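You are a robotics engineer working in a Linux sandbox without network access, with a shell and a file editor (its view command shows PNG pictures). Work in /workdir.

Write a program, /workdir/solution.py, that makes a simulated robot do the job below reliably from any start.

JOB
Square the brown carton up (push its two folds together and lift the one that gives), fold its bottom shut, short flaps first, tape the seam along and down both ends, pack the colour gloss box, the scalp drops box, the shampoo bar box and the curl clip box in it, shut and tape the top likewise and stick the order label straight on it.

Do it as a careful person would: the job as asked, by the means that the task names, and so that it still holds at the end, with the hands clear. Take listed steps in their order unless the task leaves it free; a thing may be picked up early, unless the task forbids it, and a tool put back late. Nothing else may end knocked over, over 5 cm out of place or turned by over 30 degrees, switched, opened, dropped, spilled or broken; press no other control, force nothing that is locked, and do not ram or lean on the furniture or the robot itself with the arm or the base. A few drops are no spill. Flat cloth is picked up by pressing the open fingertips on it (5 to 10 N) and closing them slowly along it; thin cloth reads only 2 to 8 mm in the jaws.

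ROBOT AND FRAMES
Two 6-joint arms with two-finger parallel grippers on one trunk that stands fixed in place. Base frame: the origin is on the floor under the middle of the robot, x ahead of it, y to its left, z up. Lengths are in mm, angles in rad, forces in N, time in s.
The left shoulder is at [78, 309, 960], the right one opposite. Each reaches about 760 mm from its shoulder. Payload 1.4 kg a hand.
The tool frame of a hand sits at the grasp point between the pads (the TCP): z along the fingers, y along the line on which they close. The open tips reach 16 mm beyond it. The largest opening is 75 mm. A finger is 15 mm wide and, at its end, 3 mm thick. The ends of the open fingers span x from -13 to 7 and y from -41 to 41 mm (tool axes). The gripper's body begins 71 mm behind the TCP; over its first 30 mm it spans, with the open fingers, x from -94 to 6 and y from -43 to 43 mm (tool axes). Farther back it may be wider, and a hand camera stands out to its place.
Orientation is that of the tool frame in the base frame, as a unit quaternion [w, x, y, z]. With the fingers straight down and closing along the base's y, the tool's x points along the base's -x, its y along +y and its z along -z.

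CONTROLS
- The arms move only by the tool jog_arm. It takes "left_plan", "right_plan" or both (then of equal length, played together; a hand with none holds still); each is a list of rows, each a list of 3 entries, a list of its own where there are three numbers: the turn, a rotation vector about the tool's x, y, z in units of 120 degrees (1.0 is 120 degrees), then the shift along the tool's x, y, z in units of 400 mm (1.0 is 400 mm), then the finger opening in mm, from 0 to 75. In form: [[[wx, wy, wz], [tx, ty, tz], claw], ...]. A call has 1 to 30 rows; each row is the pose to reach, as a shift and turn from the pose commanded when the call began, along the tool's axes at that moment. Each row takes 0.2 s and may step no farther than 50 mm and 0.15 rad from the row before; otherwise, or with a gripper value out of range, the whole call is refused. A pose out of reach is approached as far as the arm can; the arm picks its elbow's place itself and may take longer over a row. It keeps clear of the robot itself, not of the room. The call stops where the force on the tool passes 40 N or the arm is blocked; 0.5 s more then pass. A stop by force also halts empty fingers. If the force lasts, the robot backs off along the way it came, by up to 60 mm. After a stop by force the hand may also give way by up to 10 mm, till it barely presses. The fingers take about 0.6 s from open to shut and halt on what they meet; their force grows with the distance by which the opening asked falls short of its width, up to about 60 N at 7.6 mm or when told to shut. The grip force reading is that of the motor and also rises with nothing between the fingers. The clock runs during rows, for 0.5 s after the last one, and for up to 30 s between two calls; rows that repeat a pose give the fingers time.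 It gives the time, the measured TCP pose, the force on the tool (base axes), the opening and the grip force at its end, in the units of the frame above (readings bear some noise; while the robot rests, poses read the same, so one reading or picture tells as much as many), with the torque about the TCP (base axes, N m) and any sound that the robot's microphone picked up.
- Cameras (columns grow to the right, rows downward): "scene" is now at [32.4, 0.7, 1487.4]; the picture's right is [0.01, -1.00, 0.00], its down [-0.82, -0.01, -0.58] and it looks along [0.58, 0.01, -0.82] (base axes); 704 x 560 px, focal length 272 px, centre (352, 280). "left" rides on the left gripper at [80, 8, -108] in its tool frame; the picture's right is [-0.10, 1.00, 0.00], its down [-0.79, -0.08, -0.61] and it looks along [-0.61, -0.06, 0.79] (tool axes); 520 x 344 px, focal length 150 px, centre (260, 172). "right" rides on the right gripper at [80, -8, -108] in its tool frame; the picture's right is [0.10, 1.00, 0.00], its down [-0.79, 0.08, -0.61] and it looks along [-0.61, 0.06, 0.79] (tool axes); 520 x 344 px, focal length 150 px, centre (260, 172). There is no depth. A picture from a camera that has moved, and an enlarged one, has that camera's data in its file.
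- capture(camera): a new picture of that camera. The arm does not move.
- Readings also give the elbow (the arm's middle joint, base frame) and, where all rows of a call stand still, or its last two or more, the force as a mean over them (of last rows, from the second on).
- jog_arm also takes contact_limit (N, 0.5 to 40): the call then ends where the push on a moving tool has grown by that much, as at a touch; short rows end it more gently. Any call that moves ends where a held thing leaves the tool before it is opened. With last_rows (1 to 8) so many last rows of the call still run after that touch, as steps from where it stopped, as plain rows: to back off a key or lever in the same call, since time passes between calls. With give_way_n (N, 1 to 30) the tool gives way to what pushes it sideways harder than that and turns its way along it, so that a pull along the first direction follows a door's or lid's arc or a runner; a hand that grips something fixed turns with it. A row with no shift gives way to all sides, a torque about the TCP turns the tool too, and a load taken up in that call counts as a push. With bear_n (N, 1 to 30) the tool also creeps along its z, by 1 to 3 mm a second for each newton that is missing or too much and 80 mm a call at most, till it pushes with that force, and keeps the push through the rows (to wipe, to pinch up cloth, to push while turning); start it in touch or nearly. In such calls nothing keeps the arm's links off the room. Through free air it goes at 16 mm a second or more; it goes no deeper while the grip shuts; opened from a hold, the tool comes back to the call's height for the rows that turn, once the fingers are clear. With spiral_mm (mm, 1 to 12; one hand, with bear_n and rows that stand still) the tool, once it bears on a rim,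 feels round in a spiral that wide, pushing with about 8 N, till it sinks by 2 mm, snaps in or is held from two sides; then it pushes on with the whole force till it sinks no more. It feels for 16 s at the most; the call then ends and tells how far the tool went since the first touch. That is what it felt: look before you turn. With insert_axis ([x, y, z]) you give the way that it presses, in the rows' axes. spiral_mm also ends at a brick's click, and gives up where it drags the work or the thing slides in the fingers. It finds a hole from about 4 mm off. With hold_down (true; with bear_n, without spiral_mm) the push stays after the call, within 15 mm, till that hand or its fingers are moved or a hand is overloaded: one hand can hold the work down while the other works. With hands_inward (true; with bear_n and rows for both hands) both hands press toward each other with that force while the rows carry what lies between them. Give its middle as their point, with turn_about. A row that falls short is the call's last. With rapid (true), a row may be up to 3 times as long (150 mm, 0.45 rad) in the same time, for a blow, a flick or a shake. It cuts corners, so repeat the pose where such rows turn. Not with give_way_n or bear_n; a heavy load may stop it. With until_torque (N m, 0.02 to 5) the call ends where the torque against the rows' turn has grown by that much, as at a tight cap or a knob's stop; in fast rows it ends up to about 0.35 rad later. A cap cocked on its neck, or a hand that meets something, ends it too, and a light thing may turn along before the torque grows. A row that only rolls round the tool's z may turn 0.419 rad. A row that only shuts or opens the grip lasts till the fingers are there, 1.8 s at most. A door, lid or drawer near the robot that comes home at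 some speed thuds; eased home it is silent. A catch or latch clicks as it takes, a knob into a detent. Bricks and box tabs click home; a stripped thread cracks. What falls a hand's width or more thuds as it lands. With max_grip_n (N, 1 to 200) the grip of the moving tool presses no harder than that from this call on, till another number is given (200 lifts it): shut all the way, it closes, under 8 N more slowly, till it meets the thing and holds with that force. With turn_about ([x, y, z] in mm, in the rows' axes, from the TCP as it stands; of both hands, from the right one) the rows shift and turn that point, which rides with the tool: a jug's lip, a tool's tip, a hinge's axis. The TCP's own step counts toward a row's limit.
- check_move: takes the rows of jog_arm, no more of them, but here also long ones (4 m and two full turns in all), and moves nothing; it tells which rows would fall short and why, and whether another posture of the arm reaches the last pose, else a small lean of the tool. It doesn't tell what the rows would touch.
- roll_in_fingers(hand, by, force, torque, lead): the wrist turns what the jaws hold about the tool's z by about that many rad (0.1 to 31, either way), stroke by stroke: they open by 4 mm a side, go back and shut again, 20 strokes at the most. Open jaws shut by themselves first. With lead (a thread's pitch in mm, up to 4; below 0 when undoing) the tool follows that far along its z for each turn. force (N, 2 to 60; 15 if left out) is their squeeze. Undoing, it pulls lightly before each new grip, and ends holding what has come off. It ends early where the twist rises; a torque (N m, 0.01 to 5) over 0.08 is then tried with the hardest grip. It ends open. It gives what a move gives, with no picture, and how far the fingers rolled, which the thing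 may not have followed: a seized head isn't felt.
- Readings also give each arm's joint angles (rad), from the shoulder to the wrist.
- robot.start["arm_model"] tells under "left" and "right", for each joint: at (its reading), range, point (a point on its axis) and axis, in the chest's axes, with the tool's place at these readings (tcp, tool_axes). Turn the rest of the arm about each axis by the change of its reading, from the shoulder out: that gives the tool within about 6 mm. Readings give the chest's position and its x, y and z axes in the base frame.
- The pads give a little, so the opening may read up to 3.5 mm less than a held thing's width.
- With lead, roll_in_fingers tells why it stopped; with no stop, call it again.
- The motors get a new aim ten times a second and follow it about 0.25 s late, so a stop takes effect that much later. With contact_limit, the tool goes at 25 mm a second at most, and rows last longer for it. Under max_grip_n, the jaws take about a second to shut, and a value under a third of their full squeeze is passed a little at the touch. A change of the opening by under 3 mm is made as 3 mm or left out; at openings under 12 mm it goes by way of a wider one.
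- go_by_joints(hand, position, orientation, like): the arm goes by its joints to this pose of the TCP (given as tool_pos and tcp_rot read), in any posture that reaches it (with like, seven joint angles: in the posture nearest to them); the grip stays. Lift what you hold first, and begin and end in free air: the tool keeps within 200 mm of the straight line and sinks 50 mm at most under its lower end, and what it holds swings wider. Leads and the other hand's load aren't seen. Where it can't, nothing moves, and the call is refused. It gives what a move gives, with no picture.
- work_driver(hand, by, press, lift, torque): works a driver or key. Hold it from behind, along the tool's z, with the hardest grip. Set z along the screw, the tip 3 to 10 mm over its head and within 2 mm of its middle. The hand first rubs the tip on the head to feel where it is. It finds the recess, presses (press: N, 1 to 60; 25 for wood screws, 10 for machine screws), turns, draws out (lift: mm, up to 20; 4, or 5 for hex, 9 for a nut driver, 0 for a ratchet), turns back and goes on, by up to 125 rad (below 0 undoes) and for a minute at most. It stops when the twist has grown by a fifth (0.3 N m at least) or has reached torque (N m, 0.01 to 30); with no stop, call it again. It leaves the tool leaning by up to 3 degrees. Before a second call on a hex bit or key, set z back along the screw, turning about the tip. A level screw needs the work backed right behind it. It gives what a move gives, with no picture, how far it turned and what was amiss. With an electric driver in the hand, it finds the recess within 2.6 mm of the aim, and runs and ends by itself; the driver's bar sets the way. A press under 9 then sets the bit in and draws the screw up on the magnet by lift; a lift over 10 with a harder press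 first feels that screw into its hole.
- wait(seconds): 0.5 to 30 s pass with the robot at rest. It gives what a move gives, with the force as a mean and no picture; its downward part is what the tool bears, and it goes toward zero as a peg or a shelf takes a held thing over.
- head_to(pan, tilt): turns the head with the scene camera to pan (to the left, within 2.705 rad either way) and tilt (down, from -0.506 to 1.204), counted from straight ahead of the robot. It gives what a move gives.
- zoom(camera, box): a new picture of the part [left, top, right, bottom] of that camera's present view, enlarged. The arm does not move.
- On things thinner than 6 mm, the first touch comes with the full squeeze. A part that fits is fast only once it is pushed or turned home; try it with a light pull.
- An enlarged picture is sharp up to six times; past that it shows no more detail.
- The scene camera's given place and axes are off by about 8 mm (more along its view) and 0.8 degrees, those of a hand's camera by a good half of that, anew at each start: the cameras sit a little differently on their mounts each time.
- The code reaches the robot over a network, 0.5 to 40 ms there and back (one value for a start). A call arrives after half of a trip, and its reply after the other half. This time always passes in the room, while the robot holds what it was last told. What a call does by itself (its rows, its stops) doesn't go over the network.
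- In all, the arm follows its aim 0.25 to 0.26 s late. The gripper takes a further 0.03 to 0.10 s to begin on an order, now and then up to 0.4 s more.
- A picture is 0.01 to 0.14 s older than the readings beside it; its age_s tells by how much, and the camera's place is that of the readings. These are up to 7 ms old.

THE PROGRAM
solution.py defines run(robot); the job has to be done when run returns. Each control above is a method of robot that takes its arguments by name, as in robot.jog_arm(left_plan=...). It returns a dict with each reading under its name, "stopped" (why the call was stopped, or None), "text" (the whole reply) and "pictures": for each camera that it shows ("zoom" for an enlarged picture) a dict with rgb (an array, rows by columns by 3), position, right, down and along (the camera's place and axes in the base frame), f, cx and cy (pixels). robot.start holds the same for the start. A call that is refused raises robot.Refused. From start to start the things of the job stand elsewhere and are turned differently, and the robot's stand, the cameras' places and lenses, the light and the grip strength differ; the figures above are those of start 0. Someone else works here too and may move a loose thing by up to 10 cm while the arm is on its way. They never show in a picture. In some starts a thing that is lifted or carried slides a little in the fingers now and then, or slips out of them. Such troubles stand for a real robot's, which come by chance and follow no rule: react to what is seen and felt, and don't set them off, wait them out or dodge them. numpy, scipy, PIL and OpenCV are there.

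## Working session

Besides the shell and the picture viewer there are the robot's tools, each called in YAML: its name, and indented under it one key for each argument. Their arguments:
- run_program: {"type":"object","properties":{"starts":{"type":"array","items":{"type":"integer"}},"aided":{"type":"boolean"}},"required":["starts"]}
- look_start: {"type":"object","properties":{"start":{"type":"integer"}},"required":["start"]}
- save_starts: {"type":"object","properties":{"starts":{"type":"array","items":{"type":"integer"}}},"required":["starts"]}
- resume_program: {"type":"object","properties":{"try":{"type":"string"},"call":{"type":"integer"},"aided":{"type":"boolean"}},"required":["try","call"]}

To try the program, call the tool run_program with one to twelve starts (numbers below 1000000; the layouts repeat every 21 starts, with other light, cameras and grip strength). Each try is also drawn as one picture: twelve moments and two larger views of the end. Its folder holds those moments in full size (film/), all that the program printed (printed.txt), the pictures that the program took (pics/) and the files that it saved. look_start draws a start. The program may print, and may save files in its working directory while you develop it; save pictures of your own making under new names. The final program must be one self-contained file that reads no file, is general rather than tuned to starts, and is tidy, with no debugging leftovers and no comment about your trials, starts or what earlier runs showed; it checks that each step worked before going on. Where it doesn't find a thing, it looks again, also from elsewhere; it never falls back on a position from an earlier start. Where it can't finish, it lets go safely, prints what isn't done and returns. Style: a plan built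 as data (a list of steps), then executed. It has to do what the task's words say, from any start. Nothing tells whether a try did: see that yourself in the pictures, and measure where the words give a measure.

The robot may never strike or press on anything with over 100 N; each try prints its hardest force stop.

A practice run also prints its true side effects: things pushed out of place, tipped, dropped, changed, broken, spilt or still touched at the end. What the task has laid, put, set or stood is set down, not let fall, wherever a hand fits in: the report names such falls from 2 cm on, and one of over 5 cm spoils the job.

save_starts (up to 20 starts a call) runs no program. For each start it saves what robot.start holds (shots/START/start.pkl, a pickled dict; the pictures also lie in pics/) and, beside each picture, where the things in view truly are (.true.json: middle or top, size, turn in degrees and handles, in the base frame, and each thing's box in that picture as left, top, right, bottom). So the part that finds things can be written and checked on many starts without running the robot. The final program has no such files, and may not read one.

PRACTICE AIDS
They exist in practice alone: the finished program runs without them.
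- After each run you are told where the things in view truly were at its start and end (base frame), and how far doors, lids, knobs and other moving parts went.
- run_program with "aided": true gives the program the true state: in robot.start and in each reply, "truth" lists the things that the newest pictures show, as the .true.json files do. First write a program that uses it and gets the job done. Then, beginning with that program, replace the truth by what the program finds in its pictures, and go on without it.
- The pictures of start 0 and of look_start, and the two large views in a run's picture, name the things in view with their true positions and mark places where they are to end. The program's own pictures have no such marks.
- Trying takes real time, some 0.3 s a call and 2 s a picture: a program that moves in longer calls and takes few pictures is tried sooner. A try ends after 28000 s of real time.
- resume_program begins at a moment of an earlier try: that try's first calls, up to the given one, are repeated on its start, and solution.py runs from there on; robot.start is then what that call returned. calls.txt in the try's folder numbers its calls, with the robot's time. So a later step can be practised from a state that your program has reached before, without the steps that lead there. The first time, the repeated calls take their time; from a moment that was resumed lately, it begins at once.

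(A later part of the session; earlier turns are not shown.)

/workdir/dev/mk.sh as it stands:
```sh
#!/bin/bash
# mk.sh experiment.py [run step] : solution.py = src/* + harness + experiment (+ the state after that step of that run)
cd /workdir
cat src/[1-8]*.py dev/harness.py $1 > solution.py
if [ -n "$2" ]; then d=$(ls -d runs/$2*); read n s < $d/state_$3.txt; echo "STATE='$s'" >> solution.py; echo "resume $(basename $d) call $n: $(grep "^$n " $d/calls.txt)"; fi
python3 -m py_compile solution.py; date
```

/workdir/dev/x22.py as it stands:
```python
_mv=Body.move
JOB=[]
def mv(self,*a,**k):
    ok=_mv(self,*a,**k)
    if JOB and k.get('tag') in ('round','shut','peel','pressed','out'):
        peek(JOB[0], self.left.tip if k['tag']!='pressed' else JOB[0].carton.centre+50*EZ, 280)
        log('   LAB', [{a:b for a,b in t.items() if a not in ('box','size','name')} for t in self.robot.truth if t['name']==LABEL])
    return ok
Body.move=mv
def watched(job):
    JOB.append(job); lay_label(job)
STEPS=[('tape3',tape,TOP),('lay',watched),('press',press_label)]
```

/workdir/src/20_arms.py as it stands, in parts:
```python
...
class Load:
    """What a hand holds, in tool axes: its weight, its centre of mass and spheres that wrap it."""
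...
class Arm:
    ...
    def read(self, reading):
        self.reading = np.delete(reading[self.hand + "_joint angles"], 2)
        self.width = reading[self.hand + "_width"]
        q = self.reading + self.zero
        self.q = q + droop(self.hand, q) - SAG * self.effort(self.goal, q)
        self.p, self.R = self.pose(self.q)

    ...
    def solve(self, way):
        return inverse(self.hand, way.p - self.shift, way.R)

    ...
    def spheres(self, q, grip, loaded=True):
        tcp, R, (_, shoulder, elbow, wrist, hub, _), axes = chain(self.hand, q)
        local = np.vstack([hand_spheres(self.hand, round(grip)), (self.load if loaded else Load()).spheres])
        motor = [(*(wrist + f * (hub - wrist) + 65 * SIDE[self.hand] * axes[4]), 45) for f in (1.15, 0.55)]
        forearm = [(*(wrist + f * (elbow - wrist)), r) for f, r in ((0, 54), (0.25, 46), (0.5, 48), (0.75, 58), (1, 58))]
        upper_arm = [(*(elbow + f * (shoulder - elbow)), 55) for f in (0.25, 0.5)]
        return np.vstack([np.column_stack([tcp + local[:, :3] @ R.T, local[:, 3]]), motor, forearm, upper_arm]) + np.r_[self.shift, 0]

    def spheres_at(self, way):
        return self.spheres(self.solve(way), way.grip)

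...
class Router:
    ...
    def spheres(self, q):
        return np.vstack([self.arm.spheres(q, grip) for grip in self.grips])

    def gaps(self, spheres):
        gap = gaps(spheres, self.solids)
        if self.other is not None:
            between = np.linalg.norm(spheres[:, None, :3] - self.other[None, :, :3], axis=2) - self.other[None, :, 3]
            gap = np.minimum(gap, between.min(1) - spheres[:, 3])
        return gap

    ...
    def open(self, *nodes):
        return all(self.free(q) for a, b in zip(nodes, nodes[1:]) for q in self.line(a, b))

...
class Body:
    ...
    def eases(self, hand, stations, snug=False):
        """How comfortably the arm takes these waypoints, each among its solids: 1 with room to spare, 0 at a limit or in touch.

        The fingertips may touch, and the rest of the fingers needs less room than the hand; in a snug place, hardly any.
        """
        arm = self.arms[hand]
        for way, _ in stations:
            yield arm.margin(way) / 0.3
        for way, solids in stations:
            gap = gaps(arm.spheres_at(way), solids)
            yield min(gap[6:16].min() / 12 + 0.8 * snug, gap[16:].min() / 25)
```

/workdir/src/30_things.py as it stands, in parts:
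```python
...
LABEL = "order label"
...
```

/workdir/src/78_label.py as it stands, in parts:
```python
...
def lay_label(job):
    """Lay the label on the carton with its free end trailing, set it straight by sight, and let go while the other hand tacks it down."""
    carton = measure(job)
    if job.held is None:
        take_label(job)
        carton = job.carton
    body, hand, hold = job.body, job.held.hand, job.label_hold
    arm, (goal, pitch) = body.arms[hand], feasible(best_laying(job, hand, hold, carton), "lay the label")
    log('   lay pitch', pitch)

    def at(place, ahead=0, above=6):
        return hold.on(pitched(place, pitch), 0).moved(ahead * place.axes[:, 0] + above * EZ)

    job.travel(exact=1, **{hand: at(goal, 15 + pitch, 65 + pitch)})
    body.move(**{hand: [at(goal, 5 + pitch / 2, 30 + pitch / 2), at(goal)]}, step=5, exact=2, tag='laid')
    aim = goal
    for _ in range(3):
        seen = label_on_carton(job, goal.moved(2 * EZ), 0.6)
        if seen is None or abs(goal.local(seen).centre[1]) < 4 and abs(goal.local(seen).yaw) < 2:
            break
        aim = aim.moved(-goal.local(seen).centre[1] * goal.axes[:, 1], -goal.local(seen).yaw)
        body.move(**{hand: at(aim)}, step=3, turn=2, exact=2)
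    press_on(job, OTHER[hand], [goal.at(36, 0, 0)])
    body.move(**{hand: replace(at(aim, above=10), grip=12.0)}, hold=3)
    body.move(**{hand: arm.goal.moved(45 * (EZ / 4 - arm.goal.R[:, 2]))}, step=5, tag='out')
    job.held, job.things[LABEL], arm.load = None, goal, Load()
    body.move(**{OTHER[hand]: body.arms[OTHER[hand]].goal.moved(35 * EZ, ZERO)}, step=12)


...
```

```bash
cd /workdir && cat src/70_carton.py
```

```text
# ---------------------------------------------------------------- squaring and turning the carton

WORK_YAW = 105.0


class Squaring:
    """The hands' places for squaring a flat carton: the left one pins the ledge by which the lower layer's flap
    stands out, and so holds the left fold, while the right one pushes the right fold toward it and lifts it."""

    def __init__(self, flat):
        self.along = along = unit(level(flat.along))
        self.away = away = np.cross(along, EZ)
        left_fold, self.hinge = (level(crease) + TABLE * EZ for crease in flat.creases()[:2])
        self.ledge = left_fold - 115 * along - (HEIGHT / 2 + FLAP) * away
        self.pin = frame(0.75 * away - 0.4 * along - EZ, y=away)
        self.slant = frame(0.3 * away + 0.7 * along - 0.7 * EZ, x=-away)

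    def pinning(self, depth, height, force=ZERO):
        return tip_at(self.ledge + depth * self.away + height * EZ, self.pin, force=force)

    def pushing(self, angle, radius, tilt=None, push=0.0, height=0.0):
        R = self.slant if tilt is None else frame(sin(tilt) * self.along - cos(tilt) * EZ, x=-self.away)
        point = self.hinge + radius * (sin(angle) * EZ - cos(angle) * self.along) + height * EZ
        return tip_at(point, R, force=push * (self.along + EZ / 3))


def squaring_eases(job, flat):
    plan, around, loose = Squaring(flat), job.solids("carton"), job.solids("carton", "table")
    yield (plan.ledge[0] - job.top()[0, 0]) / 20
    yield from job.body.eases("right", [(way, around) for way in (plan.pushing(0, 166, 25), plan.pushing(21, 141, 45), plan.pushing(137, 110))])
    yield from job.body.eases("left", [(plan.pinning(-8, 4), around)])
    yield from (clearance(flat.sheared(angle).solids(), loose) / 10 for angle in (2, 135))


def lay_ready(job):
    """Slide the flat carton to where it can be squared and bent past square without touching anything."""
    for _ in range(4):
        start = measure(job)
        if least(squaring_eases(job, start)) > 0.55:
            return
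        options = [(norm(shift[:2]) / 400 + abs(yaw - start.yaw) / 200, start.placed(*start.centre[:2] + shift, yaw))
                   for shift in grid((-60, 121, 10), (-90, 121, 10)) for yaw in range(75, 111, 5)]
        goal, ease = best_of(options, lambda flat: squaring_eases(job, flat))
        log('lay', place_of(start), '->', place_of(goal), round(ease, 2))
        if ease < least(squaring_eases(job, start)) + 0.15:
            break
        course = [start.placed(*place_of(start) + f * (place_of(goal) - place_of(start))) for f in np.linspace(0, 1, 5)]
        drag(job, "carton", {hand: [there.shell.at(115 * side, 3, 0) for there in course] for hand, side in SIDE.items()}, 6)
        job.carton = goal
    feasible((None, least(squaring_eases(job, measure(job)))), "square the carton")


def pin_ledge(job, plan):
    body = job.body
    body.move(plan.pinning(-8, 10), exact=1)
    body.move(plan.pinning(-8, 0, -2 * EZ), hold=2, tag='table')
    table = body.left.tip[2] - TABLE
    for depth in (-8, 1, 5, 8):
        body.move(plan.pinning(depth, table + 6), exact=3)
    body.move(plan.pinning(8, table + 3, 2 * plan.away - 12 * EZ), hold=2, tag='press')


def lying_guesses(carton):
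    return [carton.sheared(angle) for angle in (2, 20, 40, 60, 80, 95)]


def square_up(job):
    """Open the carton and bend it past square, so that its creases spring back to square."""
    body = job.body
    if measure(job, *lying_guesses(job.carton), shear=8).angle < 12:
        lay_ready(job)
    start = job.carton
    if start.angle > 80:
        return
    plan = Squaring(start)
    arc = [(0, 142, 25, 2, -6), (6, 141, 25, 3), (13, 141, 32, 3), (21, 141, 45, 3),
           (30, 135, None, 3), (42, 125, None, 3), (60, 120, None, 1), (80, 120, None, 1), (100, 120, None, 1)]
    first = max((k for k, point in enumerate(arc) if point[0] < start.angle - 12), default=0)
    angle, _, tilt = arc[first][:3]
    job.travel(left=plan.pinning(-12, 35), right=plan.pushing(angle, 166 + 14 * (first > 0), tilt, height=35 * (first < 2)))
    pin_ledge(job, plan)
    if first == 0:
        body.move(right=plan.pushing(0, 166, 25, height=10), exact=1)
        body.move(right=plan.pushing(0, 166, 25, height=-6), hold=2)
    body.move(right=plan.pushing(*arc[first]), step=4, hold=2, tag='touch')
    if first < 3:
        body.move(right=[plan.pushing(*point) for point in arc[first + 1:4]], step=3, turn=2, hold=1, tag='lift')
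        job.carton = start.sheared(22)
        if measure(job, start, shear=6, movable=()).angle < 10:
            raise Failed("the fold does not lift")
    body.move(right=[plan.pushing(*point) for point in arc[max(first, 4):]], step=8, turn=3)
    body.move(right=[plan.pushing(120, 112), plan.pushing(137, 110)], step=8, hold=2, tag='over')
    job.carton = start.sheared(88)
    body.wait(7)
    body.move(right=[plan.pushing(angle, 110) for angle in (120, 100, 80, 60)], step=12)
    body.move([plan.pinning(8, 15), plan.pinning(-35, 30)], plan.pushing(60, 150), step=15)
    if measure(job, *lying_guesses(job.carton), shear=8).angle < 80:
        raise Failed("the carton does not stay square")


def on_flap(flap, hold, grip):
    """The jaws on a flap: so far along it, slanted so much in its plane, and with the camera to this side."""
    shift, slant, side = hold
    along, normal, out = flap.axes.T
    return Way(flap.at(shift, 0, 10), frame(sin(slant) * along - cos(slant) * out, y=side * normal), grip, ZERO, ZERO)


def raising(start, x, y, yaw):
    """The poses through which the lying carton turns up over its far edge, or the standing one slides, to stand at this place."""
    axis, twist, lying, course = unit(level(start.along)), wrap(yaw - start.yaw, 180), start.axes[2, 2] > -0.9, []
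    for angle, share, lift in ((0, 0, 0), (15, 0.1, 10), (30, 0.4, 14), (55, 0.8, 14), (78, 1, 12), (90, 1, -3)):
        there = start.put(start.centre[:2] + share * (vec(x, y) - start.centre[:2]), rot(EZ, share * twist) @ rot(axis, lying * angle) @ start.axes)
        course.append(replace(there, centre=there.centre + lift * EZ))
    return [start.folded(["back"], BOTTOM, -15) if lying else start] + course[1:]


def stand_up(job):
    """Take the carton by a flap, which leaves it square, and stand it on the flaps of its top at the work spot."""
    body, start, key = job.body, measure(job, shear=3), ("back", BOTTOM)
    if start.axes[2, 2] < -0.9 and norm(start.centre[:2] - job.work_spot) < 65 and abs(wrap(start.yaw - WORK_YAW, 180)) < 20:
        return
    around, loose = job.solids("carton"), job.solids("carton", "table")
    options = []
    for dx, dy, yaw in product((0, 20, 40), (0, -20, 20, -40, 40), (WORK_YAW, 95)):
        course = raising(start, *job.work_spot + (dx, dy), yaw)
        room = min(clearance(there.solids(), loose) for there in course[2:]) / 12
        among = [(there.flap(*key), around + [s for s in there.solids() if norm(s.centre - there.flap(*key).centre) > 1]) for there in course]
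        options += [((dx + abs(dy)) / 200 + (WORK_YAW - yaw) / 100 + (abs(shift) + abs(slant)) / 500, (hand, (shift, slant, side), course, room, among))
                    for hand, shift, slant, side in product(SIDE, (0, -25, 25, -50, 50), range(-60, 61, 10), (1, -1))]

    def checks(option):
        hand, hold, _, room, among = option
        yield room
        yield from body.eases(hand, [(on_flap(flap, hold, 50 if k in (0, 5) else 4), solids) for k, (flap, solids) in enumerate(among)])

    found = best_of(options, checks)
    hand, hold, course, _, _ = feasible(found, "stand the carton up")
    log('hold', hand, hold, place_of(course[-1]), round(found[1], 2))
    arm, grasp = body.arms[hand], on_flap(course[0].flap(*key), hold, 0.0)
    round_it = replace(on_flap(start.flap(*key), hold, 50), R=grasp.R)
    job.travel(**{hand: round_it.moved(-70 * grasp.R[:, 2])})
    body.move(**{hand: round_it}, step=15, exact=1)
    body.move(**{hand: grasp}, hold=9, max_grip_n=25, tag='clamped')
    if not 1 < arm.width < 8:
        raise Failed("the flap is not in the fingers")
    body.move(**{hand: [on_flap(there.flap(*key), hold, 0.0) for there in course[1:-1]]}, step=14, turn=5, tag='led')
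    body.move(**{hand: on_flap(course[-1].flap(*key), hold, 0.0)}, step=8, turn=4, exact=1, tag='set')
    body.move(**{hand: Way(grip=50.0)}, hold=2, max_grip_n=200)
    body.move(**{hand: arm.goal.moved(-55 * arm.goal.R[:, 2])}, step=20)
    job.carton = course[-1].put(course[-1].centre)
    if measure(job, start, shear=3).axes[2, 2] > -0.9:
        raise Failed("the carton has fallen back")


def pinch_spots(carton, axis, point):
    """Spots on the two walls across this axis of the carton, in line with this point, for the hand on either side:
    each one's place and the way into its wall, in the carton's axes."""
    side, spots = np.sign(carton.axes[1, axis]), {}
    for hand in SIDE:
        wall = max(map(carton.wall, WALLS), key=lambda wall: -side * SIDE[hand] * wall.axes[:, 1] @ carton.axes[:, axis])
        inward = wall.axes[:, 1]
        spots[hand] = (point - ((point - wall.centre) @ inward + BOARD / 2) * inward - carton.centre) @ carton.axes, inward @ carton.axes
    return spots


@dataclass
class Lead:
    """The carton's way through some poses, led by a fingertip on each of two spots that push so hard and weigh on it so much."""
    course: list
    spots: dict
    force: float
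    weighs: tuple = (0.0,)

    def touch(self, hand, R, k, push):
        there, (place, way) = self.course[k], self.spots[hand]
        tip = touching(there.shell.at(*place), there.axes @ way, R, push)
        return replace(tip, force=tip.force - self.weighs[min(k, len(self.weighs) - 1)] * EZ) if push > 0 else tip

    def plan(self, job):
        """The tool axes for each hand, and the ease."""
        last, around = len(self.course) - 1, job.solids("carton")
        room = min(clearance(there.solids(), job.solids("carton", "table")) for there in self.course[last // 2:]) / 10
        if room < 0:
            return None, room
        marks = [(0, -25), (last, -25)] + [(k, 0) for k in {0, last // 3, 2 * last // 3, last}]
        among = [around + self.course[k].solids() for k, _ in marks]
        options = {h: [R for R in downward(72) if min(R[:, 2] @ there.axes @ way for there in self.course) > 0.25] for h, (_, way) in self.spots.items()}
        R, ease = job.aim(lambda h, axes: [(self.touch(h, axes, *mark), solids) for mark, solids in zip(marks, among)], options)
        return R, min(ease, room)

    def run(self, job):
        body, last, R = job.body, len(self.course) - 1, feasible(self.plan(job), "lead the carton")

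        def both(stations, push):
            return {h: [self.touch(h, R[h], k, push) for k in stations] for h in SIDE}

        job.travel(**{h: self.touch(h, R[h], 0, -25) for h in SIDE})
        body.move(**both([0], -7), exact=2, tag='near')
        body.move(**both([0], self.force), step=4, hold=1)
        for k in range(1, last + 1, 3):
            body.move(**both(range(k, min(k + 3, last + 1)), self.force), step=10, hold=1)
        body.move(**both([last], 0), step=4)
        body.move(**both([last], -25), step=8)
        job.carton = self.course[-1]


def shoving(start, xy, twist, axis):
    course = [start.placed(*start.centre[:2] + f * (xy - start.centre[:2]), start.yaw + f * twist)
              for f in np.linspace(0, 1, 4 + int(abs(twist) / 12))]
    return Lead(course, pinch_spots(start, axis, start.centre + 22 * EZ), 4 + len(start.goods) / 4)


def bring(job, xy, yaw, slack=20):
    """Slide and turn the carton to this place, a stroke at a time, each by a pair of walls that face the hands."""
    for _ in range(8):
        start = job.carton
        turn = (yaw - start.yaw + 100) % 360 - 100
        if abs(turn) < slack / 3 and norm(xy - start.centre[:2]) < slack:
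            return
        options = []
        for axis in (0, 1):
            line = azimuth(start.axes[:, axis]) % 180
            if abs(start.axes[2, axis]) < 0.1 and 25 < line < 155:
                twists = {float(np.clip(turn, min(limit - line, 0), max(180 - limit - line, 0))) for limit in (32, 42, 52, 62)}
                options += [(abs(turn - twist) / 100 + abs(line + twist / 2 - 90) / 1000, shoving(start, xy, twist, axis)) for twist in twists
                            if abs(twist) > 10 or twist == turn]
        feasible(best_of(options, lambda lead: [lead.plan(job)[1]], 0.6), "turn the carton").run(job)
        measure(job, shear=1)
    raise Failed("the carton does not get to its place")


def seam_way(carton):
    """Along the carton, toward the robot's left."""
    return unit(level(carton.along)) * np.sign(carton.along[1])


def nearest_yaw(carton, yaw):
    return carton.yaw + wrap(yaw - carton.yaw, 180)


def tipping(start):
    """The carton tips away from the robot onto its next face, held by its end walls near their upper far corner."""
    axis = seam_way(start)
    away = np.cross(axis, EZ)

    def extent(carton):
        spread = np.vstack([solid.corners() for solid in carton.solids()])
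        return (spread @ away).max(), spread[spread[:, 2] < TABLE + 1.5] @ away

    far, course = extent(start)[0], []
    for angle in (0, 6, 14, 24, 34, 45, 57, 70, 82, 90):
        there = start.put(start.centre[:2], rot(axis, angle) @ start.axes)
        out, feet = extent(there)
        shift = min(far - (feet.max() if angle < 90 else feet.min()), far + 100 - out)
        course.append(replace(there, centre=there.centre + shift * away))
    corner = max(start.wall("left").corners(), key=lambda point: point @ (away + EZ))
    return Lead(course, pinch_spots(start, 0, corner - 16 * (away + EZ)), 5, (0, 1.5, 1.5, 1.5, 1, 0.5))


def turn_upright(job):
    """Tip the carton over twice, each time from a place with room behind it."""
    for _ in range(4):
        start = measure(job)
        if start.axes[2, 2] > 0.9:
            return
        near = job.top()[0, 0] + 62
        places = [start.placed(x, job.work_spot[1] + dy, nearest_yaw(start, yaw)) for x, dy, yaw in product((max(near, 370), near), (0, -40, 40, -80), (90, 100))]
        options = [(0.1 + 0.01 * k, there) for k, there in enumerate(places)] + [(0, start)]
        there = feasible(best_of(options, lambda there: [tipping(there).plan(job)[1]], 0.6), "tip the carton over")
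        bring(job, there.centre[:2], there.yaw, 15)
        before = job.carton
        tipping(before).run(job)
        measure(job, before)
    raise Failed("the carton does not tip over")
```

```bash
cd /workdir && cat src/72_flaps.py; cat dev/x21.py; cat dev/fake.py; cat dev/all.sh; cat dev/xlabel.py
```

```text
# ---------------------------------------------------------------- folding flaps

FACING = dict(zip(WALLS, WALLS[2:] + WALLS[:2]))
SPRINGS_BACK_TO = 0.6


@dataclass
class Touch:
    """Fingertips on the outer face of a flap at some angle, so far from its crease and from its middle; a radius under 0 is on the wall.

    They push so hard; a push under 0 is a gap of so many mm.
    """
    key: tuple
    angle: float
    push: float
    radius: float
    aside: float = 0.0

    def on(self, carton, R, **changes):
        touch = replace(self, **changes)
        face, off = (carton.on_flap(*self.key, touch.angle, self.radius, gap) for gap in (0, 1))
        return touching(face + self.aside * carton.wall(self.key[0]).axes[:, 0], face - off, R, touch.push)


def bending(carton, key, angles):
    """The touches that bend a flap on from where it rests through these angles, with the force that its crease takes.

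    They begin well down the flap, since the fingers run ahead when the crease gives.
    """
    rest, full = carton.flaps[key], 6.5 if key[0] in LONG else 5.0
    return [Touch(key, max(angle, rest), full * np.clip((angle - rest) / 14, 0, 1), np.interp(angle, (50, 120), (46, 55))) for angle in angles]


def propping(touches):
    """The touches on the facing wall that take up the level push of these."""
    return [Touch((FACING[touch.key[0]], touch.key[1]), 0, max(touch.push * cos(touch.angle), 0.5), -14) for touch in touches]


def holding(carton, key, touches):
    """Both hands' touches where one first presses this short flap down on the goods, out of the way of the long flap that the other then bends."""
    aside = 30 * np.sign(carton.wall(touches[0].key[0]).axes[:, 1] @ carton.wall(key[0]).axes[:, 0])
    swing = free_swing(carton, key)
    presses = [Touch(key, angle, push, 45, aside) for angle, push in zip(np.linspace(SPRINGS_BACK_TO * swing - 6, swing + 6, 6), (0, 1, 3, 4, 6, 10))]
    return [replace(touches[0], push=-7)] * len(presses) + touches, presses + presses[-1:] * len(touches)


def stages(first, last):
    return [*np.arange(first, last, 9), last, last]


def free_swing(carton, key):
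    """How far a short flap can be bent before it meets the goods, up to as far as it needs."""
    goods = [carton.shell.bears(box) for box in carton.goods.values()]
    return next((angle - 2 for angle in range(92, 149, 2) if goods and clearance([carton.folded(key[:1], key[1], angle).flap(*key)], goods) < 0), 148)


def bent(carton, touches, k, share=1.0):
    """The carton with the flaps as both hands' touches have them at this stage."""
    angles = {course[k].key: course[k].angle for course in touches.values() if course[k].radius > 0}
    return replace(carton, flaps={**carton.flaps, **{key: max(share * angle, carton.flaps[key]) for key, angle in angles.items()}})


def plan_folding(job, touches):
    """The tool axes with which the hands go through these touches; and the ease."""
    carton, last = job.carton, len(touches["left"]) - 1
    marks = [(0, -22)] + [(k, 0) for k in (last // 3, 2 * last // 3, last - 2)]
    among = [job.solids("carton") + bent(carton, touches, k).solids() for k, _ in marks]
    R, ease = job.aim(lambda h, axes: [(touches[h][k].on(carton, axes, push=push), solids) for (k, push), solids in zip(marks, among)],
                      dict.fromkeys(SIDE, downward(60)))
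    return (touches, R), ease


def fold(job, pairs):
    """Lead the hands through the easiest of these pairs of touches, whose pushes balance, and hold on till the creases have set."""
    body, carton = job.body, job.carton
    choices = [dict(zip(SIDE, order)) for pair in pairs for order in (pair, pair[::-1])]
    choices = [touches for touches in choices if np.subtract(*(touches[h][0].on(carton, DOWN).p[1] for h in SIDE)) > -90]
    touches, R = feasible(max((plan_folding(job, touches) for touches in choices), key=lambda plan: plan[1]), "fold the flaps")
    log('fold', {h: course[-1] for h, course in touches.items()})

    def at(k, share=1.0, **changes):
        return {h: course[k].on(carton, R[h], angle=share * course[k].angle, **changes) for h, course in touches.items()}

    job.travel(exact=1, **at(0, push=-22))
    body.move(**at(0, push=-7), exact=2, tag='near')
    body.trace([at(k) for k in range(1, len(touches["left"]))], step=5)
    body.wait(5)
    for share in (0.83, 0.66, 0.5):
        body.move(**at(-1, share, push=0), step=10)
    body.move(**at(-1, 0.45, push=-16), step=10)
    job.carton = bent(carton, touches, -1, SPRINGS_BACK_TO)


def flap_angles(job, names, end, *guesses):
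    """Measure these flaps, which may also stand at any of these angles; the head cannot tell a short flap's angle finely."""
    job.park()
    carton = job.carton
    shapes = [replace(carton, flaps={**carton.flaps, **{(name, end): angle for name, angle in zip(names, angles) if angle is not None}})
              for angles in product((None, *guesses), repeat=len(names))]
    carton = measure(job, *shapes[1:], flaps=[(name, end) for name in LONG], shear=2)
    return [carton.flaps[name, end] for name in names]


def fold_short(job, end):
    """A flap springs back by two fifths, so the short ones are bent well past shut: else the long ones would catch on their corners."""
    if end == BOTTOM:
        stand_up(job)
    else:
        bring(job, job.work_spot, nearest_yaw(measure(job), WORK_YAW), 30)
    fold(job, [[bending(job.carton, (name, end), np.minimum(stages(0, 148), free_swing(job.carton, (name, end)))) for name in SHORT]])
    if min(flap_angles(job, SHORT, end, 0)) < 45:
        raise Failed("the short flaps do not stay down")


def fold_long(job, end):
    """One after the other, while the other hand props the facing wall, or holds down a short flap till a long one keeps it down."""
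    risen = [name for name in SHORT if free_swing(job.carton, (name, end)) < 135]
    for _ in range(5):
        angles = dict(zip(LONG, flap_angles(job, LONG, end, 10)))
        bends = [bending(job.carton, (name, end), stages(angle, 90)) for name, angle in angles.items() if angle < 42]
        if not bends:
            return
        if risen and len(bends) == 2:
            fold(job, [holding(job.carton, (risen[0], end), touches) for touches in bends])
        else:
            fold(job, [(touches, propping(touches)) for touches in bends])
        job.carton = job.carton.folded(risen, end, 86)
    raise Failed("the long flaps do not fold")


def on_seam(carton, along, above=0.0, aside=0.0):
    """A point on the upper end of the standing carton, so far from its middle toward the robot's left and away from it."""
    d = seam_way(carton)
    return carton.centre + along * d + aside * np.cross(d, EZ) + ((HEIGHT + BOARD) / 2 + above) * EZ


def hold_shut(job, end, force=14):
    """Press the long flaps down with the left hand's fingers astride the seam, and keep them so."""
    body, carton = job.body, job.carton
    shut = carton.folded(WALLS, end, 90)
    among = job.solids("carton") + shut.solids()
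    R = feasible(job.aim(lambda _, axes: [(tip_at(on_seam(carton, 65, above), axes, 44), among) for above in (0, 60)],
                         {"left": astride(np.cross(seam_way(carton), EZ))}), "hold the flaps")["left"]
    job.travel(exact=1, left=tip_at(on_seam(carton, 65, 62), R, 50))
    body.move(left=[tip_at(on_seam(carton, 65, above), R, grip, -share * force * EZ) for above, grip, share in ((38, 50, 0), (15, 44, 0.7), (1, 40, 1))],
              step=6, hold=2, tag='shut')
    job.carton = shut
    if body.left.tip[2] - on_seam(carton, 65)[2] > 12:
        raise Failed("the long flaps do not shut")
    measure(job, shear=1, movable=())


STEPS=[('survey',survey),('room',make_room),('square',square_up),('stand',stand_up),('short',fold_short,BOTTOM),('long',fold_long,BOTTOM),
 ('tape1',tape,BOTTOM),('tape2',tape,BOTTOM),('upright',turn_upright)]+[(n.split()[0],pack,n) for n in BOXES]+[('tshort',fold_short,TOP),('tlong',fold_long,TOP),('tape3',tape,TOP),('tape4',tape,TOP),('gunback',return_gun)]
RETRY=True
"""Dry run of solution.py on a perfect robot from the surveyed layouts: fake.py K [last step]"""
import sys, pickle, os, json, types, numpy as np
k = sys.argv[1]; os.makedirs(f'/tmp/fake/{k}', exist_ok=True); os.chdir(f'/tmp/fake/{k}')
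if os.path.exists('out.txt'): os.remove('out.txt')
M = types.ModuleType('solution'); sys.modules['solution'] = M; G = M.__dict__
exec(compile(open('/workdir/solution.py').read(), 'solution.py', 'exec'), G)
class Fake:
    class Refused(Exception): pass
    start = {}; t = 0
    def reply(s):
        out = dict(t=round(s.t, 1), stopped=None, text='')
        for h, a in s.job.body.arms.items():
            q = a.solve(a.goal); q = np.clip(q - a.zero - M.droop(h, q) + M.SAG * a.effort(a.goal, q), M.LOW, M.HIGH)
            out.update({h + '_joint angles': np.insert(q, 2, 0), h + '_width': s.width(h, a), h + '_force': [0, 0, 0]})
        return out
    def width(s, h, a):
        if a.goal.grip: a.had = None; return a.goal.grip
        if getattr(a, 'had', None): return a.had
        if a.width > 15:
            for n, t in s.job.things.items():
                if n in M.BOXES and np.linalg.norm(t.centre - a.goal.p) < 55: a.had = t.size[0]; return a.had
                if n == M.GUN and np.linalg.norm(t.centre - a.goal.p) < 90: a.had = 21.8; return 21.8
            if np.linalg.norm(s.job.carton.flap('back', -1).centre - a.goal.p) < 60: a.had = 3; return 3
        return 0.0
    def jog_arm(s, **k): s.t += 0.5 + 0.2 * len(k.get('left_plan') or k.get('right_plan')); return s.reply()
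    def wait(s, seconds): s.t += seconds; return s.reply()
    def go_by_joints(s, **k): s.t += 0.7; return s.reply()
f = Fake()
_thaw = M.thaw
def thaw(o):
    x = _thaw(o)
    if isinstance(x, M.Job):
        f.job = x
        for a, v in dict(work_spot=None,packing_spot=None, lane=None, gun_home=None, taped=set()).items(): vars(x).setdefault(a, v)
        vars(x.carton).setdefault('goods', {})
    return x
M.thaw = thaw
M.Eyes.look = lambda *a, **k: None
def measure(job, *guesses, movable=tuple(M.SIDE), **k):
    c = job.carton
    for key, a in c.flaps.items():
        if key[0] in M.SHORT and 78 < a < 84: c.flaps[key] = 85
    M.clear_picture(job, c.solids(), 500, movable); return c
def find(job, name):
    M.clear_picture(job, M.kind_for(name, job.things[name]).parts(M.place_of(job.things[name])), 300); return job.things[name]
M.measure, M.find = measure, find
M.seen_from = lambda job, hand, name, thing: thing
M.shows_tape = lambda *a: True
M.reseat = M.peek = M.see = lambda *a, **k: None
M.Arm.learn = lambda *a: None
for name in ('wall_taped', 'label_pose'):
    if 'FAKE_' + name in G: G[name] = G['FAKE_' + name]
if len(sys.argv) > 3: M.STATE = open(f'state_{sys.argv[3]}.txt').read().split()[1]
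else: M.STATE = open(f'/workdir/v/lay/{k}.txt').read().split()[1]
if len(sys.argv) > 2 and sys.argv[2] != '-': M.STEPS = M.STEPS[:[s[0] for s in M.STEPS].index(sys.argv[2]) + 1]
M.RETRY = False
M.run(f)
#!/bin/bash
# all.sh last from K... : dry runs, two at a time
export OMP_NUM_THREADS=1; last=$1; from=$2; shift 2; [ $from = - ] && from=
printf '%s\n' "$@" | xargs -P2 -I{} sh -c "echo {} \$(python3 /workdir/dev/fake.py {} $last $from 2>&1 | tail -1) \$(grep -c '^carry' /tmp/fake/{}/out.txt) carries \$(grep -c '!!\|no route' /tmp/fake/{}/out.txt) warn \$(grep '^==' /tmp/fake/{}/out.txt | tail -1) \$(grep 'Failed:\|Error' /tmp/fake/{}/out.txt | tail -1)"
def planning(job):
    (hand, hold, pitch, there), ease = plan_labelling(job)
    (goal,p2),e2=best_laying(job,hand,hold,there)
    log('LABEL', hand, np.sign(hold.p[1]), 'slant', round(azimuth(hold.R[:,2])), 'cam', round(azimuth(hold.R[:,0])), 'pitch', pitch, p2, 'label', place_of(job.things[LABEL]), 'carton', place_of(there), round(ease,2), round(e2,2))
def shortcut(job):
    make_room.__globals__['set_aside']=lambda job,name: job.things.pop(name)
    make_room.__globals__['find']=lambda job,name: None
    for n in BOXES: job.things[n]=job.things[n].moved(vec(0,5000,0))
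    make_room(job)
    c=Carton(ZERO,np.eye(3))
    job.carton=c.folded(WALLS,TOP,90).folded(WALLS,BOTTOM,90).placed(*job.work_spot,WORK_YAW)
STEPS=[('survey',survey),('short',shortcut),('plan',planning)]
```

```bash
cd /workdir && python3 - <<'E'
import re
p='src/20_arms.py'; s=open(p).read()
s=s.replace("""            gap = gaps(arm.spheres_at(way), solids)
            yield min(gap[6:16]""","""            gap = gaps(arm.spheres(arm.solve(way), way.grip, loaded=False), solids)
            yield min(gap[6:16]""")
open(p,'w').write(s)
p='src/78_label.py'; s=open(p).read()
s=s.replace("""step=5, exact=2, tag='laid')
    aim = goal
""","""step=5, exact=2, tag='laid')
    aim, arm.load = goal, Load()
""").replace("job.held, job.things[LABEL], arm.load = None, goal, Load()","job.held, job.things[LABEL] = None, goal")
open(p,'w').write(s)
E
sed -i "s/('round','shut','peel','pressed','out')/('peel','laid','pressed','out')/" dev/x22.py
sed -n 95,241p src/45_fit.py; dev/mk.sh dev/x22.py 079_start12 tape3
```

```text
        found.append((scores.max(), vec(*shifts[scores.argmax(), :2], twist)))
    return max(found, key=lambda pair: pair[0])[1]


class Tracing:
    """The edges of some solids that a picture should show, and how much like an edge it looks across each, within so many mm."""

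    def __init__(self, picture, solids, others, tint, reach):
        self.picture = picture
        scale = picture.f / max(picture.depth(np.mean([solid.centre for solid in solids], 0)), 80)
        owner, local, points, runs = edge_marks(picture, solids, others, max(4.0, 6 / scale))
        at, run = picture.pixels(points), picture.pixels(points + runs / 2) - picture.pixels(points - runs / 2)
        length = np.linalg.norm(run, axis=1)
        column, row = np.clip(at, 0, picture.size - 1).astype(int).T
        shown = (length > 1.5) & ((at > 3) & (at < picture.size - 4)).all(1) & ~picture.hidden[row, column]
        self.owner, self.local, self.at, self.run = owner[shown], local[shown], at[shown], run[shown]
        self.normal = (run[shown] / length[shown, None]) @ [(0, 1), (-1, 0)]
        self.span = int(reach * scale) + 3
        self.profiles = self.across(solids, tint, max(0.6, scale * reach / 12)) if shown.any() else np.zeros((0, 2 * self.span + 1))

    def points(self, solids):
        centres, axes = (np.array([getattr(solid, k) for solid in solids])[self.owner] for k in ("centre", "axes"))
        return centres + np.einsum("nij,nj->ni", axes, self.local)

    def across(self, solids, tint, blur):
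        picture = self.picture
        lines = self.at[:, None] + np.arange(-self.span - 1, self.span + 2)[:, None] * self.normal[:, None]

        def read(image):
            return np.mean([sample(image, lines + f * self.run[:, None]) for f in (-0.6, -0.3, 0, 0.3, 0.6)], 0)

        tones = read(picture.tones)
        contrast = np.linalg.norm(tones[:, 2:] - tones[:, :-2], axis=2)
        profiles = edge_like(contrast) * (0.6 + 0.4 * contrast / ndimage.maximum_filter1d(contrast + 1e-6, 7, axis=1))
        if tint is not None:
            beside = [picture.beyond(self.at + side * 2 * self.normal) for side in (1, -1)]
            inward = np.subtract(*(np.any([solid.hides(picture.p, rays) for solid in solids], 0).astype(float) for rays in beside))
            step = ndimage.gaussian_filter1d(read(tint(picture))[:, 1:-1], 1.5 * blur + 0.5, axis=1, order=1) * 2.5 * (1.5 * blur + 0.5)
            profiles = profiles + inward[:, None] * step
        return ndimage.gaussian_filter1d(profiles, blur, axis=1)

    def offsets(self, solids):
        """How far, in pixels, the edges of these solids lie from the marked ones."""
        return ((self.picture.pixels(self.points(solids)) - self.at) * self.normal).sum(1)

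    def scores(self, offsets):
        place = np.clip(offsets + self.span, 0, 2 * self.span - 1e-6)
        low, rows = place.astype(int), np.arange(len(self.owner))
        return self.profiles[rows, low] * (1 - place + low) + self.profiles[rows, low + 1] * (place - low)


def fit(shape, guess, doubt, pictures, others=(), tint=None, reaches=(30, 10, 4)):
    """The values, within some of their doubt of the guess, for which the edges of shape's solids lie on edges in the pictures.

    It also gives how well they then do, about 0.2 where there is nothing and over 0.5 where the thing is.
    """
    rng, x, doubt = np.random.default_rng(0), np.zeros(len(guess)), vec(*doubt)
    for reach in reaches:
        tracings = [Tracing(picture, shape(guess + x * doubt), list(others), tint, reach) for picture in pictures]
        nudged = [shape(guess + (x + 0.01 * step) * doubt) for step in np.eye(len(x))]
        slopes = [np.array([tracing.offsets(solids) / 0.01 for solids in nudged]) for tracing in tracings]
        spread = np.minimum(1.5, 0.6 / (np.hstack([np.abs(slope) / tracing.span for slope, tracing in zip(slopes, tracings)]).max(1, initial=1e-6)))
        best = np.zeros(len(x))
        for size in np.geomspace(1, 0.04, 22):
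            trials = best + size * spread * rng.normal(size=(160, len(x))) * (rng.random((160, len(x))) < rng.random((160, 1))**2 + 1 / len(x))
            trials[0] = best
            score = sum(tracing.scores(trials @ slope).sum(1) for slope, tracing in zip(slopes, tracings))
            best = trials[np.argmax(score - 0.5 * ((x + trials)**2).sum(1))]
        x = x + best
    scores = np.concatenate([tracing.scores(best @ slope) for slope, tracing in zip(slopes, tracings)])
    return guess + x * doubt, float(scores.sum() / (len(scores) + 10))


def block(centre, size, kind=Solid, axes=np.eye(3)):
    return kind(vec(*centre), axes, vec(*size))


@dataclass
class Kind:
    """What a thing looks like, and how well its edges must fit for it to count as seen.

    Its parts are given in its own axes: those that show, those that have its tint, and those that take room.
    """
    size: tuple
    tint: callable = None
    sure: float = 0.8
    foot: float = TABLE
    yaws: range = range(-90, 90, 5)
    shown: list = None
    tinted: list = None
    bulk: list = None

    def __post_init__(self):
        self.shown = self.shown or [block(ZERO, self.size)]
        self.tinted, self.bulk = self.tinted or self.shown, self.bulk or self.shown

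    def at(self, x, y, yaw, rise=0.0):
        return standing(x, y, self.foot + rise, yaw, self.size)

    def parts(self, place):
        return [self.at(*place).bears(part) for part in self.shown]

    def guesses(self, area, picture):
        """Places in the area where it may be; each is tried again by itself, as the camera sees it from there."""
        parts = [self.at(0, 0, 0).bears(part) for part in self.tinted]
        return [again for place in spots(picture, self.tint, parts, area, self.yaws)
                for again in spots(picture, self.tint, parts, round_about(place, 30), self.yaws)[:1]]

    def confirm(self, place, pictures, others):
        """Its place (x, y, yaw, and if given its rise) near this one, as the pictures show it; None if it is not there."""
        place, score = fit(self.parts, place, (6, 6, 3, 4)[:len(place)], pictures, others, self.tint, (14, 7, 3))
        log('   confirm', place, round(score, 2))
        return place if score > self.sure else None

    def seek(self, area, pictures, others):
        """Its place in this area of the first picture; None if it is not there."""
        reach, guesses = np.clip(max(self.size) / 6, 20, 60), self.guesses(area, pictures[0])
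        for starts in (guesses, [place + vec(0, 0, turn * self.yaws.step) for place in guesses[:2] for turn in (-12, -6, 6, 12, 18)]):
            rough = [fit(self.parts, place, (reach / 2, reach / 2, 2 * self.yaws.step), pictures[:1] + pictures[1::3], others, self.tint, (reach, reach / 3, 6))
                     for place in starts]
            found = self.confirm(max(rough, key=lambda pair: pair[1])[0], pictures, others) if rough else None
            if found is not None:
                return found
        return None


FLAT = Carton(ZERO, np.column_stack([EY, EZ, EX]), 2.0)
FLAT_KIND = Kind((LENGTH, WIDTH, 0), cardboard, 0.5, 0.0, range(45, 136, 5), FLAT.placed(0, 0, 0).solids())
GUN_RED = [block((-90, -17.5, -1), (128, 25, 22)), block(ROLL + 24 * EZ, (75, 75, 1), Drum)]
EASEL = block((-29, 0, 0), (2, 420, 297), axes=rot(EY, 27))
KINDS = {
    **{name: Kind(size, hued(*tint)) for (name, size), tint in zip(BOXES.items(), ((264, 18, 0.3), (145, 28, 0.25), (56, 11, 0.35), (322, 27, 0.17)))},
    GUN: Kind((307, 125, 58), hued(0, 12, 0.45), 0.68, yaws=range(-180, 180, 5), tinted=GUN_RED,
              shown=GUN_RED + [block(ROLL, (107, 107, 48), Drum), block(ROLLER, (24, 24, 54), Drum), block(ROLL + 26 * EZ, (28, 28, 5), Drum)],
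              bulk=[block((-90, -17.5, -4), (128, 25, 40)), block(ROLL, (100, 100, 58)), block((110, -35, 0), (87, 55, 58))]),
    LABEL: Kind((114, 76, 0.8), white, 0.9, TABLE + 74.6),
    "label feeder": Kind((118, 120, 75)),
    "leaflet": Kind((193, 420, 265), white, 0.8, yaws=range(-30, 31, 3), shown=[EASEL], tinted=[block((-45, 0, -125), (110, 430, 2))],
                    bulk=[replace(EASEL, size=vec(8, 420, 297)), block((67, 0, 0), (60, 420, 265))]),
    "table": Kind((700, 1200, 25), hued(27, 13, 0.38), 0.45, TABLE - 25, range(-2, 3))}


def kind_for(name, thing):
    """A box looks as its present size has it, whichever face it lies on."""
    return Kind(tuple(thing.size), KINDS[name].tint) if name in BOXES else KINDS[name]


resume 079_start12 call 982: 982 1918.7 s zoom
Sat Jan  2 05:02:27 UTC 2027
```

resume_program:
  try: "079_start12"
  call: 982
  aided: true

```text
start 12: the program ran to its end; ended at 2077 s after 63 calls; force stops 0; side effects: none; picture: runs/085_start12/film.png
truly, at the start (base frame, mm): brown carton middle [440.0, -145.0, 742.0], turned -90.0 degrees; colour gloss box middle [359.0, 245.0, 758.0], turned 14.0 degrees; brown carton inside top [398.0, -145.0, 818.0], turned -90.0 degrees; scalp drops box middle [491.0, 96.0, 758.0], turned 84.0 degrees; shampoo bar box middle [310.0, 81.0, 755.0], turned -53.0 degrees; curl clip box middle [533.0, 201.0, 752.0], turned -28.0 degrees; order label middle [590.0, 80.0, 815.0], turned -90.0 degrees; brown carton left bottom flap middle [358.0, -110.0, 748.0], turned to 0.0 degrees (shut 90.0, open 0.0); brown carton front bottom flap middle [354.0, -145.0, 742.0], turned to 0.0 degrees (shut 90.0, open 0.0); brown carton left wall middle [440.0, -110.0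, 748.0], turned to 2.0 degrees (shut 90.0, open 0.0); brown carton back bottom flap middle [354.0, -295.0, 751.0], turned to 0.0 degrees (shut 90.0, open 0.0); brown carton left top flap middle [522.0, -110.0, 748.0], turned to 0.0 degrees (shut 90.0, open 0.0); brown carton front top flap middle [526.0, -145.0, 742.0], turned to 0.0 degrees (shut 90.0, open 0.0); brown carton back wall middle [440.0, -295.0, 751.0], turned to 178.0 degrees (shut 90.0, open 0.0); brown carton back top flap middle [526.0, -295.0, 751.0], turned to 0.0 degrees (shut 90.0, open 0.0); label feeder middle [616.0, 80.0, 777.0], turned -90.0 degrees
truly, at the end (base frame, mm): brown carton middle [349.0, -167.0, 790.0], turned 105.0 degrees; order label middle [459.0, -142.0, 840.0], turned -165.0 degrees; red tape gun middle [453.0, -531.0, 769.0], turned 29.0 degrees
truly, parts that move: brown carton left bottom flap turns from 90 (shut) to 0 (open) degrees: 0 at the start, 0 to 89.7 on the way, 89.7 at the end; brown carton front bottom flap turns from 90 (shut) to 0 (open) degrees: 0 at the start, 0 to 90 on the way, 90 at the end; brown carton left wall turns from 90 (shut) to 0 (open) degrees: 2 at the start, 2 to 88.6 on the way, 88.6 at the end; brown carton back bottom flap turns from 90 (shut) to 0 (open) degrees: 0 at the start, 0 to 0 on the way, 0 at the end; brown carton left top flap turns from 90 (shut) to 0 (open) degrees: 0 at the start, 0 to 90 on the way, 90 at the end; brown carton front top flap turns from 90 (shut) to 0 (open) degrees: 0 at the start, 0 to 90.3 on the way, 90.2 at the end; brown carton back wall turns from 90 (shut) to 0 (open) degrees: 178 at the start, 91.4 to 178 on the way, 91.4 at the end; brown carton back top flap turns from 90 (shut) to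 0 (open) degrees: 0 at the start, 0 to 90.3 on the way, 90.3 at the end
```

```bash
cd /workdir && cut -c1-260 runs/085_start12/out.txt | tail -50; cat dev/last.sh; dev/last.sh 3 0.6
```

```text
cwd /workdir/runs/085_start12 ['2.54 times; it has an f, cx and cy of its own', 'arm_model', 'chest axes', 'chest position', 'head pan, tilt', 'left_elbow', 'left_force', 'left_grasp_force', 'left_joint angles', 'left_tcp_rot', 'left_tool_pos', 'left_torque', 
  seen #983 [ 419.7 -150.5  789.8] psi=-75.7 ang=88.5 fb=90 ft=90 rb=90 rt=90 bb=90 bt=90 lb=90 lt=90 s=[0.49, 0.49] moved=[0. 0.] 0.0
  TRUE  #983 [ 424. -151.  790.] psi=-75.5 ang=88.5 lt=90 bt=90 ft=90 fb=90 rt=92 up=[ 0. -0.] n=9
   confirm [584.5  81.9  -0.3] 1.37
LABEL left 1.0 slant 0 cam -90 pitch 20
  round #992 t=1936.3 l tip=[542.5 101.5 814.3] e=[-0.1 -0.6 -0.7] re=[-0.   0.1 -0.3] w=28.1
  shut #993 t=1938.2 l tip=[544.  103.4 818.3] e=[1.3 1.2 3.1] re=[-0.1 -0.9  0.1] w=0.0
  peel #994 t=1943.2 l tip=[493.5 101.7 929.2] e=[ 0.8 -0.6  4. ] re=[-0.3 -0.8 -0. ] w=0.0
   LAB [{'centre': [532.0, 85.0, 902.0], 'yaw': -93.0, 'tilt': 34, 'foot_top_z': [870.0, 934.0]}]
   confirm [565.5  96.   -1.1] 0.7
   lay pitch 30
  laid #1003 t=1957.3 l tip=[462.9 -98.8 847.4] e=[-0.6 -2.8  1.4] re=[-0.1  0.1 -0.3] w=0.0
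   LAB [{'centre': [460.0, -145.0, 849.0], 'yaw': -165.0, 'tilt': 0, 'foot_top_z': [839.0, 859.0]}]
   confirm [ 453.7 -141.9  -75.1] 1.11
   label [ 454.6 -141.6  842. ] -75.7 [ 453.7 -141.9  -75.1] ([460.0, -145.0, 849.0], -165.0, 0) ([350.0, -167.0, 790.0], 104.0, 90)
aim 1.0 [('r', 1.0, [0.0, 0.0, -1.0], [-1.0, 0.0, 0.0]), ('l', 1.0, [0.21, -0.84, -0.5], [-0.97, -0.25, 0.0])]
  near #1009 t=1965.7 r tip=[ 461.9 -176.5  848.8] e=[ 0.7 -0.1  0.8] re=[ 0.4 -0.4  0. ] w=0.0
  pressed #1010 t=1968.1 r tip=[ 460.7 -177.1  837.8] e=[-0.2 -0.5 -2.2] re=[-0.4  0.4 -0. ] w=0.0
   LAB [{'centre': [460.0, -145.0, 849.0], 'yaw': -165.0, 'tilt': 0, 'foot_top_z': [839.0, 859.0]}]
  out #1013 t=1972.2 l tip=[454.7 -56.3 877.9] e=[ 0.6  1.8 -5.6] re=[0.7 0.4 0.4] w=12.0
   LAB [{'centre': [460.0, -143.0, 840.0], 'yaw': -165.0, 'tilt': 0, 'foot_top_z': [839.0, 841.0]}]
== lay done #1015 t=1973.6 cpu=2.8
  seen #1019 [ 418.6 -145.7  789.8] psi=-75.8 ang=88.5 fb=90 ft=90 rb=90 rt=90 bb=90 bt=90 lb=90 lt=90 s=[0.54, 0.54] moved=[-1.1  4.9] -0.1
  TRUE  #1019 [ 423.7 -145.5  789.9] psi=-75.2 ang=88.5  up=[0.1 0. ] n=1
   confirm [ 455.  -142.3  -75.2] 1.57
   label [ 454.6 -141.6  840. ] -75.7 [ 455.  -142.3  -75.2] ([460.0, -143.0, 840.0], -165.0, 0) ([350.0, -167.0, 790.0], 104.0, 90)
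aim 0.54 [('l', 0.84, [0.18, -0.56, -0.81], [0.88, 0.46, -0.12]), ('r', 0.54, [-0.0, 0.0, -1.0], [-0.5, 0.87, -0.0])]
aim 0.16 [('r', 1.0, [0.0, 0.0, -1.0], [-0.5, -0.87, 0.0]), ('l', 0.16, [0.0, 0.0, -1.0], [-0.5, -0.87, 0.0])]
aim 0.54 [('l', 0.84, [0.18, -0.56, -0.81], [0.88, 0.46, -0.12]), ('r', 0.54, [-0.0, 0.0, -1.0], [-0.5, 0.87, -0.0])]
  near #1026 t=1995.6 l tip=[ 441.3 -197.6  847.8] e=[ 0.1  0.6 -2.4] re=[ 0.2 -0.   0. ] w=0.0
  pressed #1037 t=2065.3 l tip=[469.  -90.3 841.8] e=[-0.   1.4 -0.5] re=[ 0.3 -0.2  0.3] w=0.0
   LAB [{'centre': [460.0, -143.0, 840.0], 'yaw': -165.0, 'tilt': 0, 'foot_top_z': [840.0, 840.0]}]
  seen #1044 [ 417.7 -145.4  789.8] psi=-75.3 ang=88.5 fb=90 ft=90 rb=90 rt=90 bb=90 bt=90 lb=90 lt=90 s=[0.55, 0.55] moved=[-0.9  0.3] 0.4
  TRUE  #1044 [ 422.5 -145.1  789.9] psi=-74.9 ang=88.5  up=[0.1 0. ] n=1
   confirm [ 453.7 -141.3  -74.6] 1.57
   label [ 455.  -142.3  840.4] -75.2 [ 453.7 -141.3  -74.6] ([459.0, -142.0, 840.0], -165.0, 0) ([349.0, -167.0, 790.0], 105.0, 90)
== press done #1045 t=2075.9 cpu=3.1
#!/bin/bash
# usage: last.sh ncols scale [first count] ; montage of zooms of last run
d=$(ls -d /workdir/runs/*/ | tail -1); [ -n "$RUN" ] && d=/workdir/runs/$RUN/
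python3 - "$d" "$@" <<'PY'
import sys,glob,os
from PIL import Image, ImageDraw
d=sys.argv[1]; n=int(sys.argv[2]); s=float(sys.argv[3])
fs=sorted(glob.glob(d+'pics/*zoom.png'))
if len(sys.argv)>4:
    a=int(sys.argv[4]); fs=fs[a:]
    if len(sys.argv)>5: fs=fs[:int(sys.argv[5])]
w=int(704*s); h=max(int(w*Image.open(f).height/Image.open(f).width) for f in fs)
W=Image.new('RGB',(w*n,h*((len(fs)+n-1)//n)))
for j,f in enumerate(fs):
    im=Image.open(f).convert("RGB"); im=im.rotate(180) if im.width==520 and os.environ.get("FLIP") else im; im=im.resize((w,int(im.height*w/im.width)),Image.LANCZOS); ImageDraw.Draw(im).text((3,3),f.split('/')[-1][:-9],fill=(0,255,255))
    W.paste(im,(w*(j%n),h*(j//n)))
W.save('/workdir/v/a.png'); print(d,len(fs))
PY
/workdir/runs/085_start12/ 14
```

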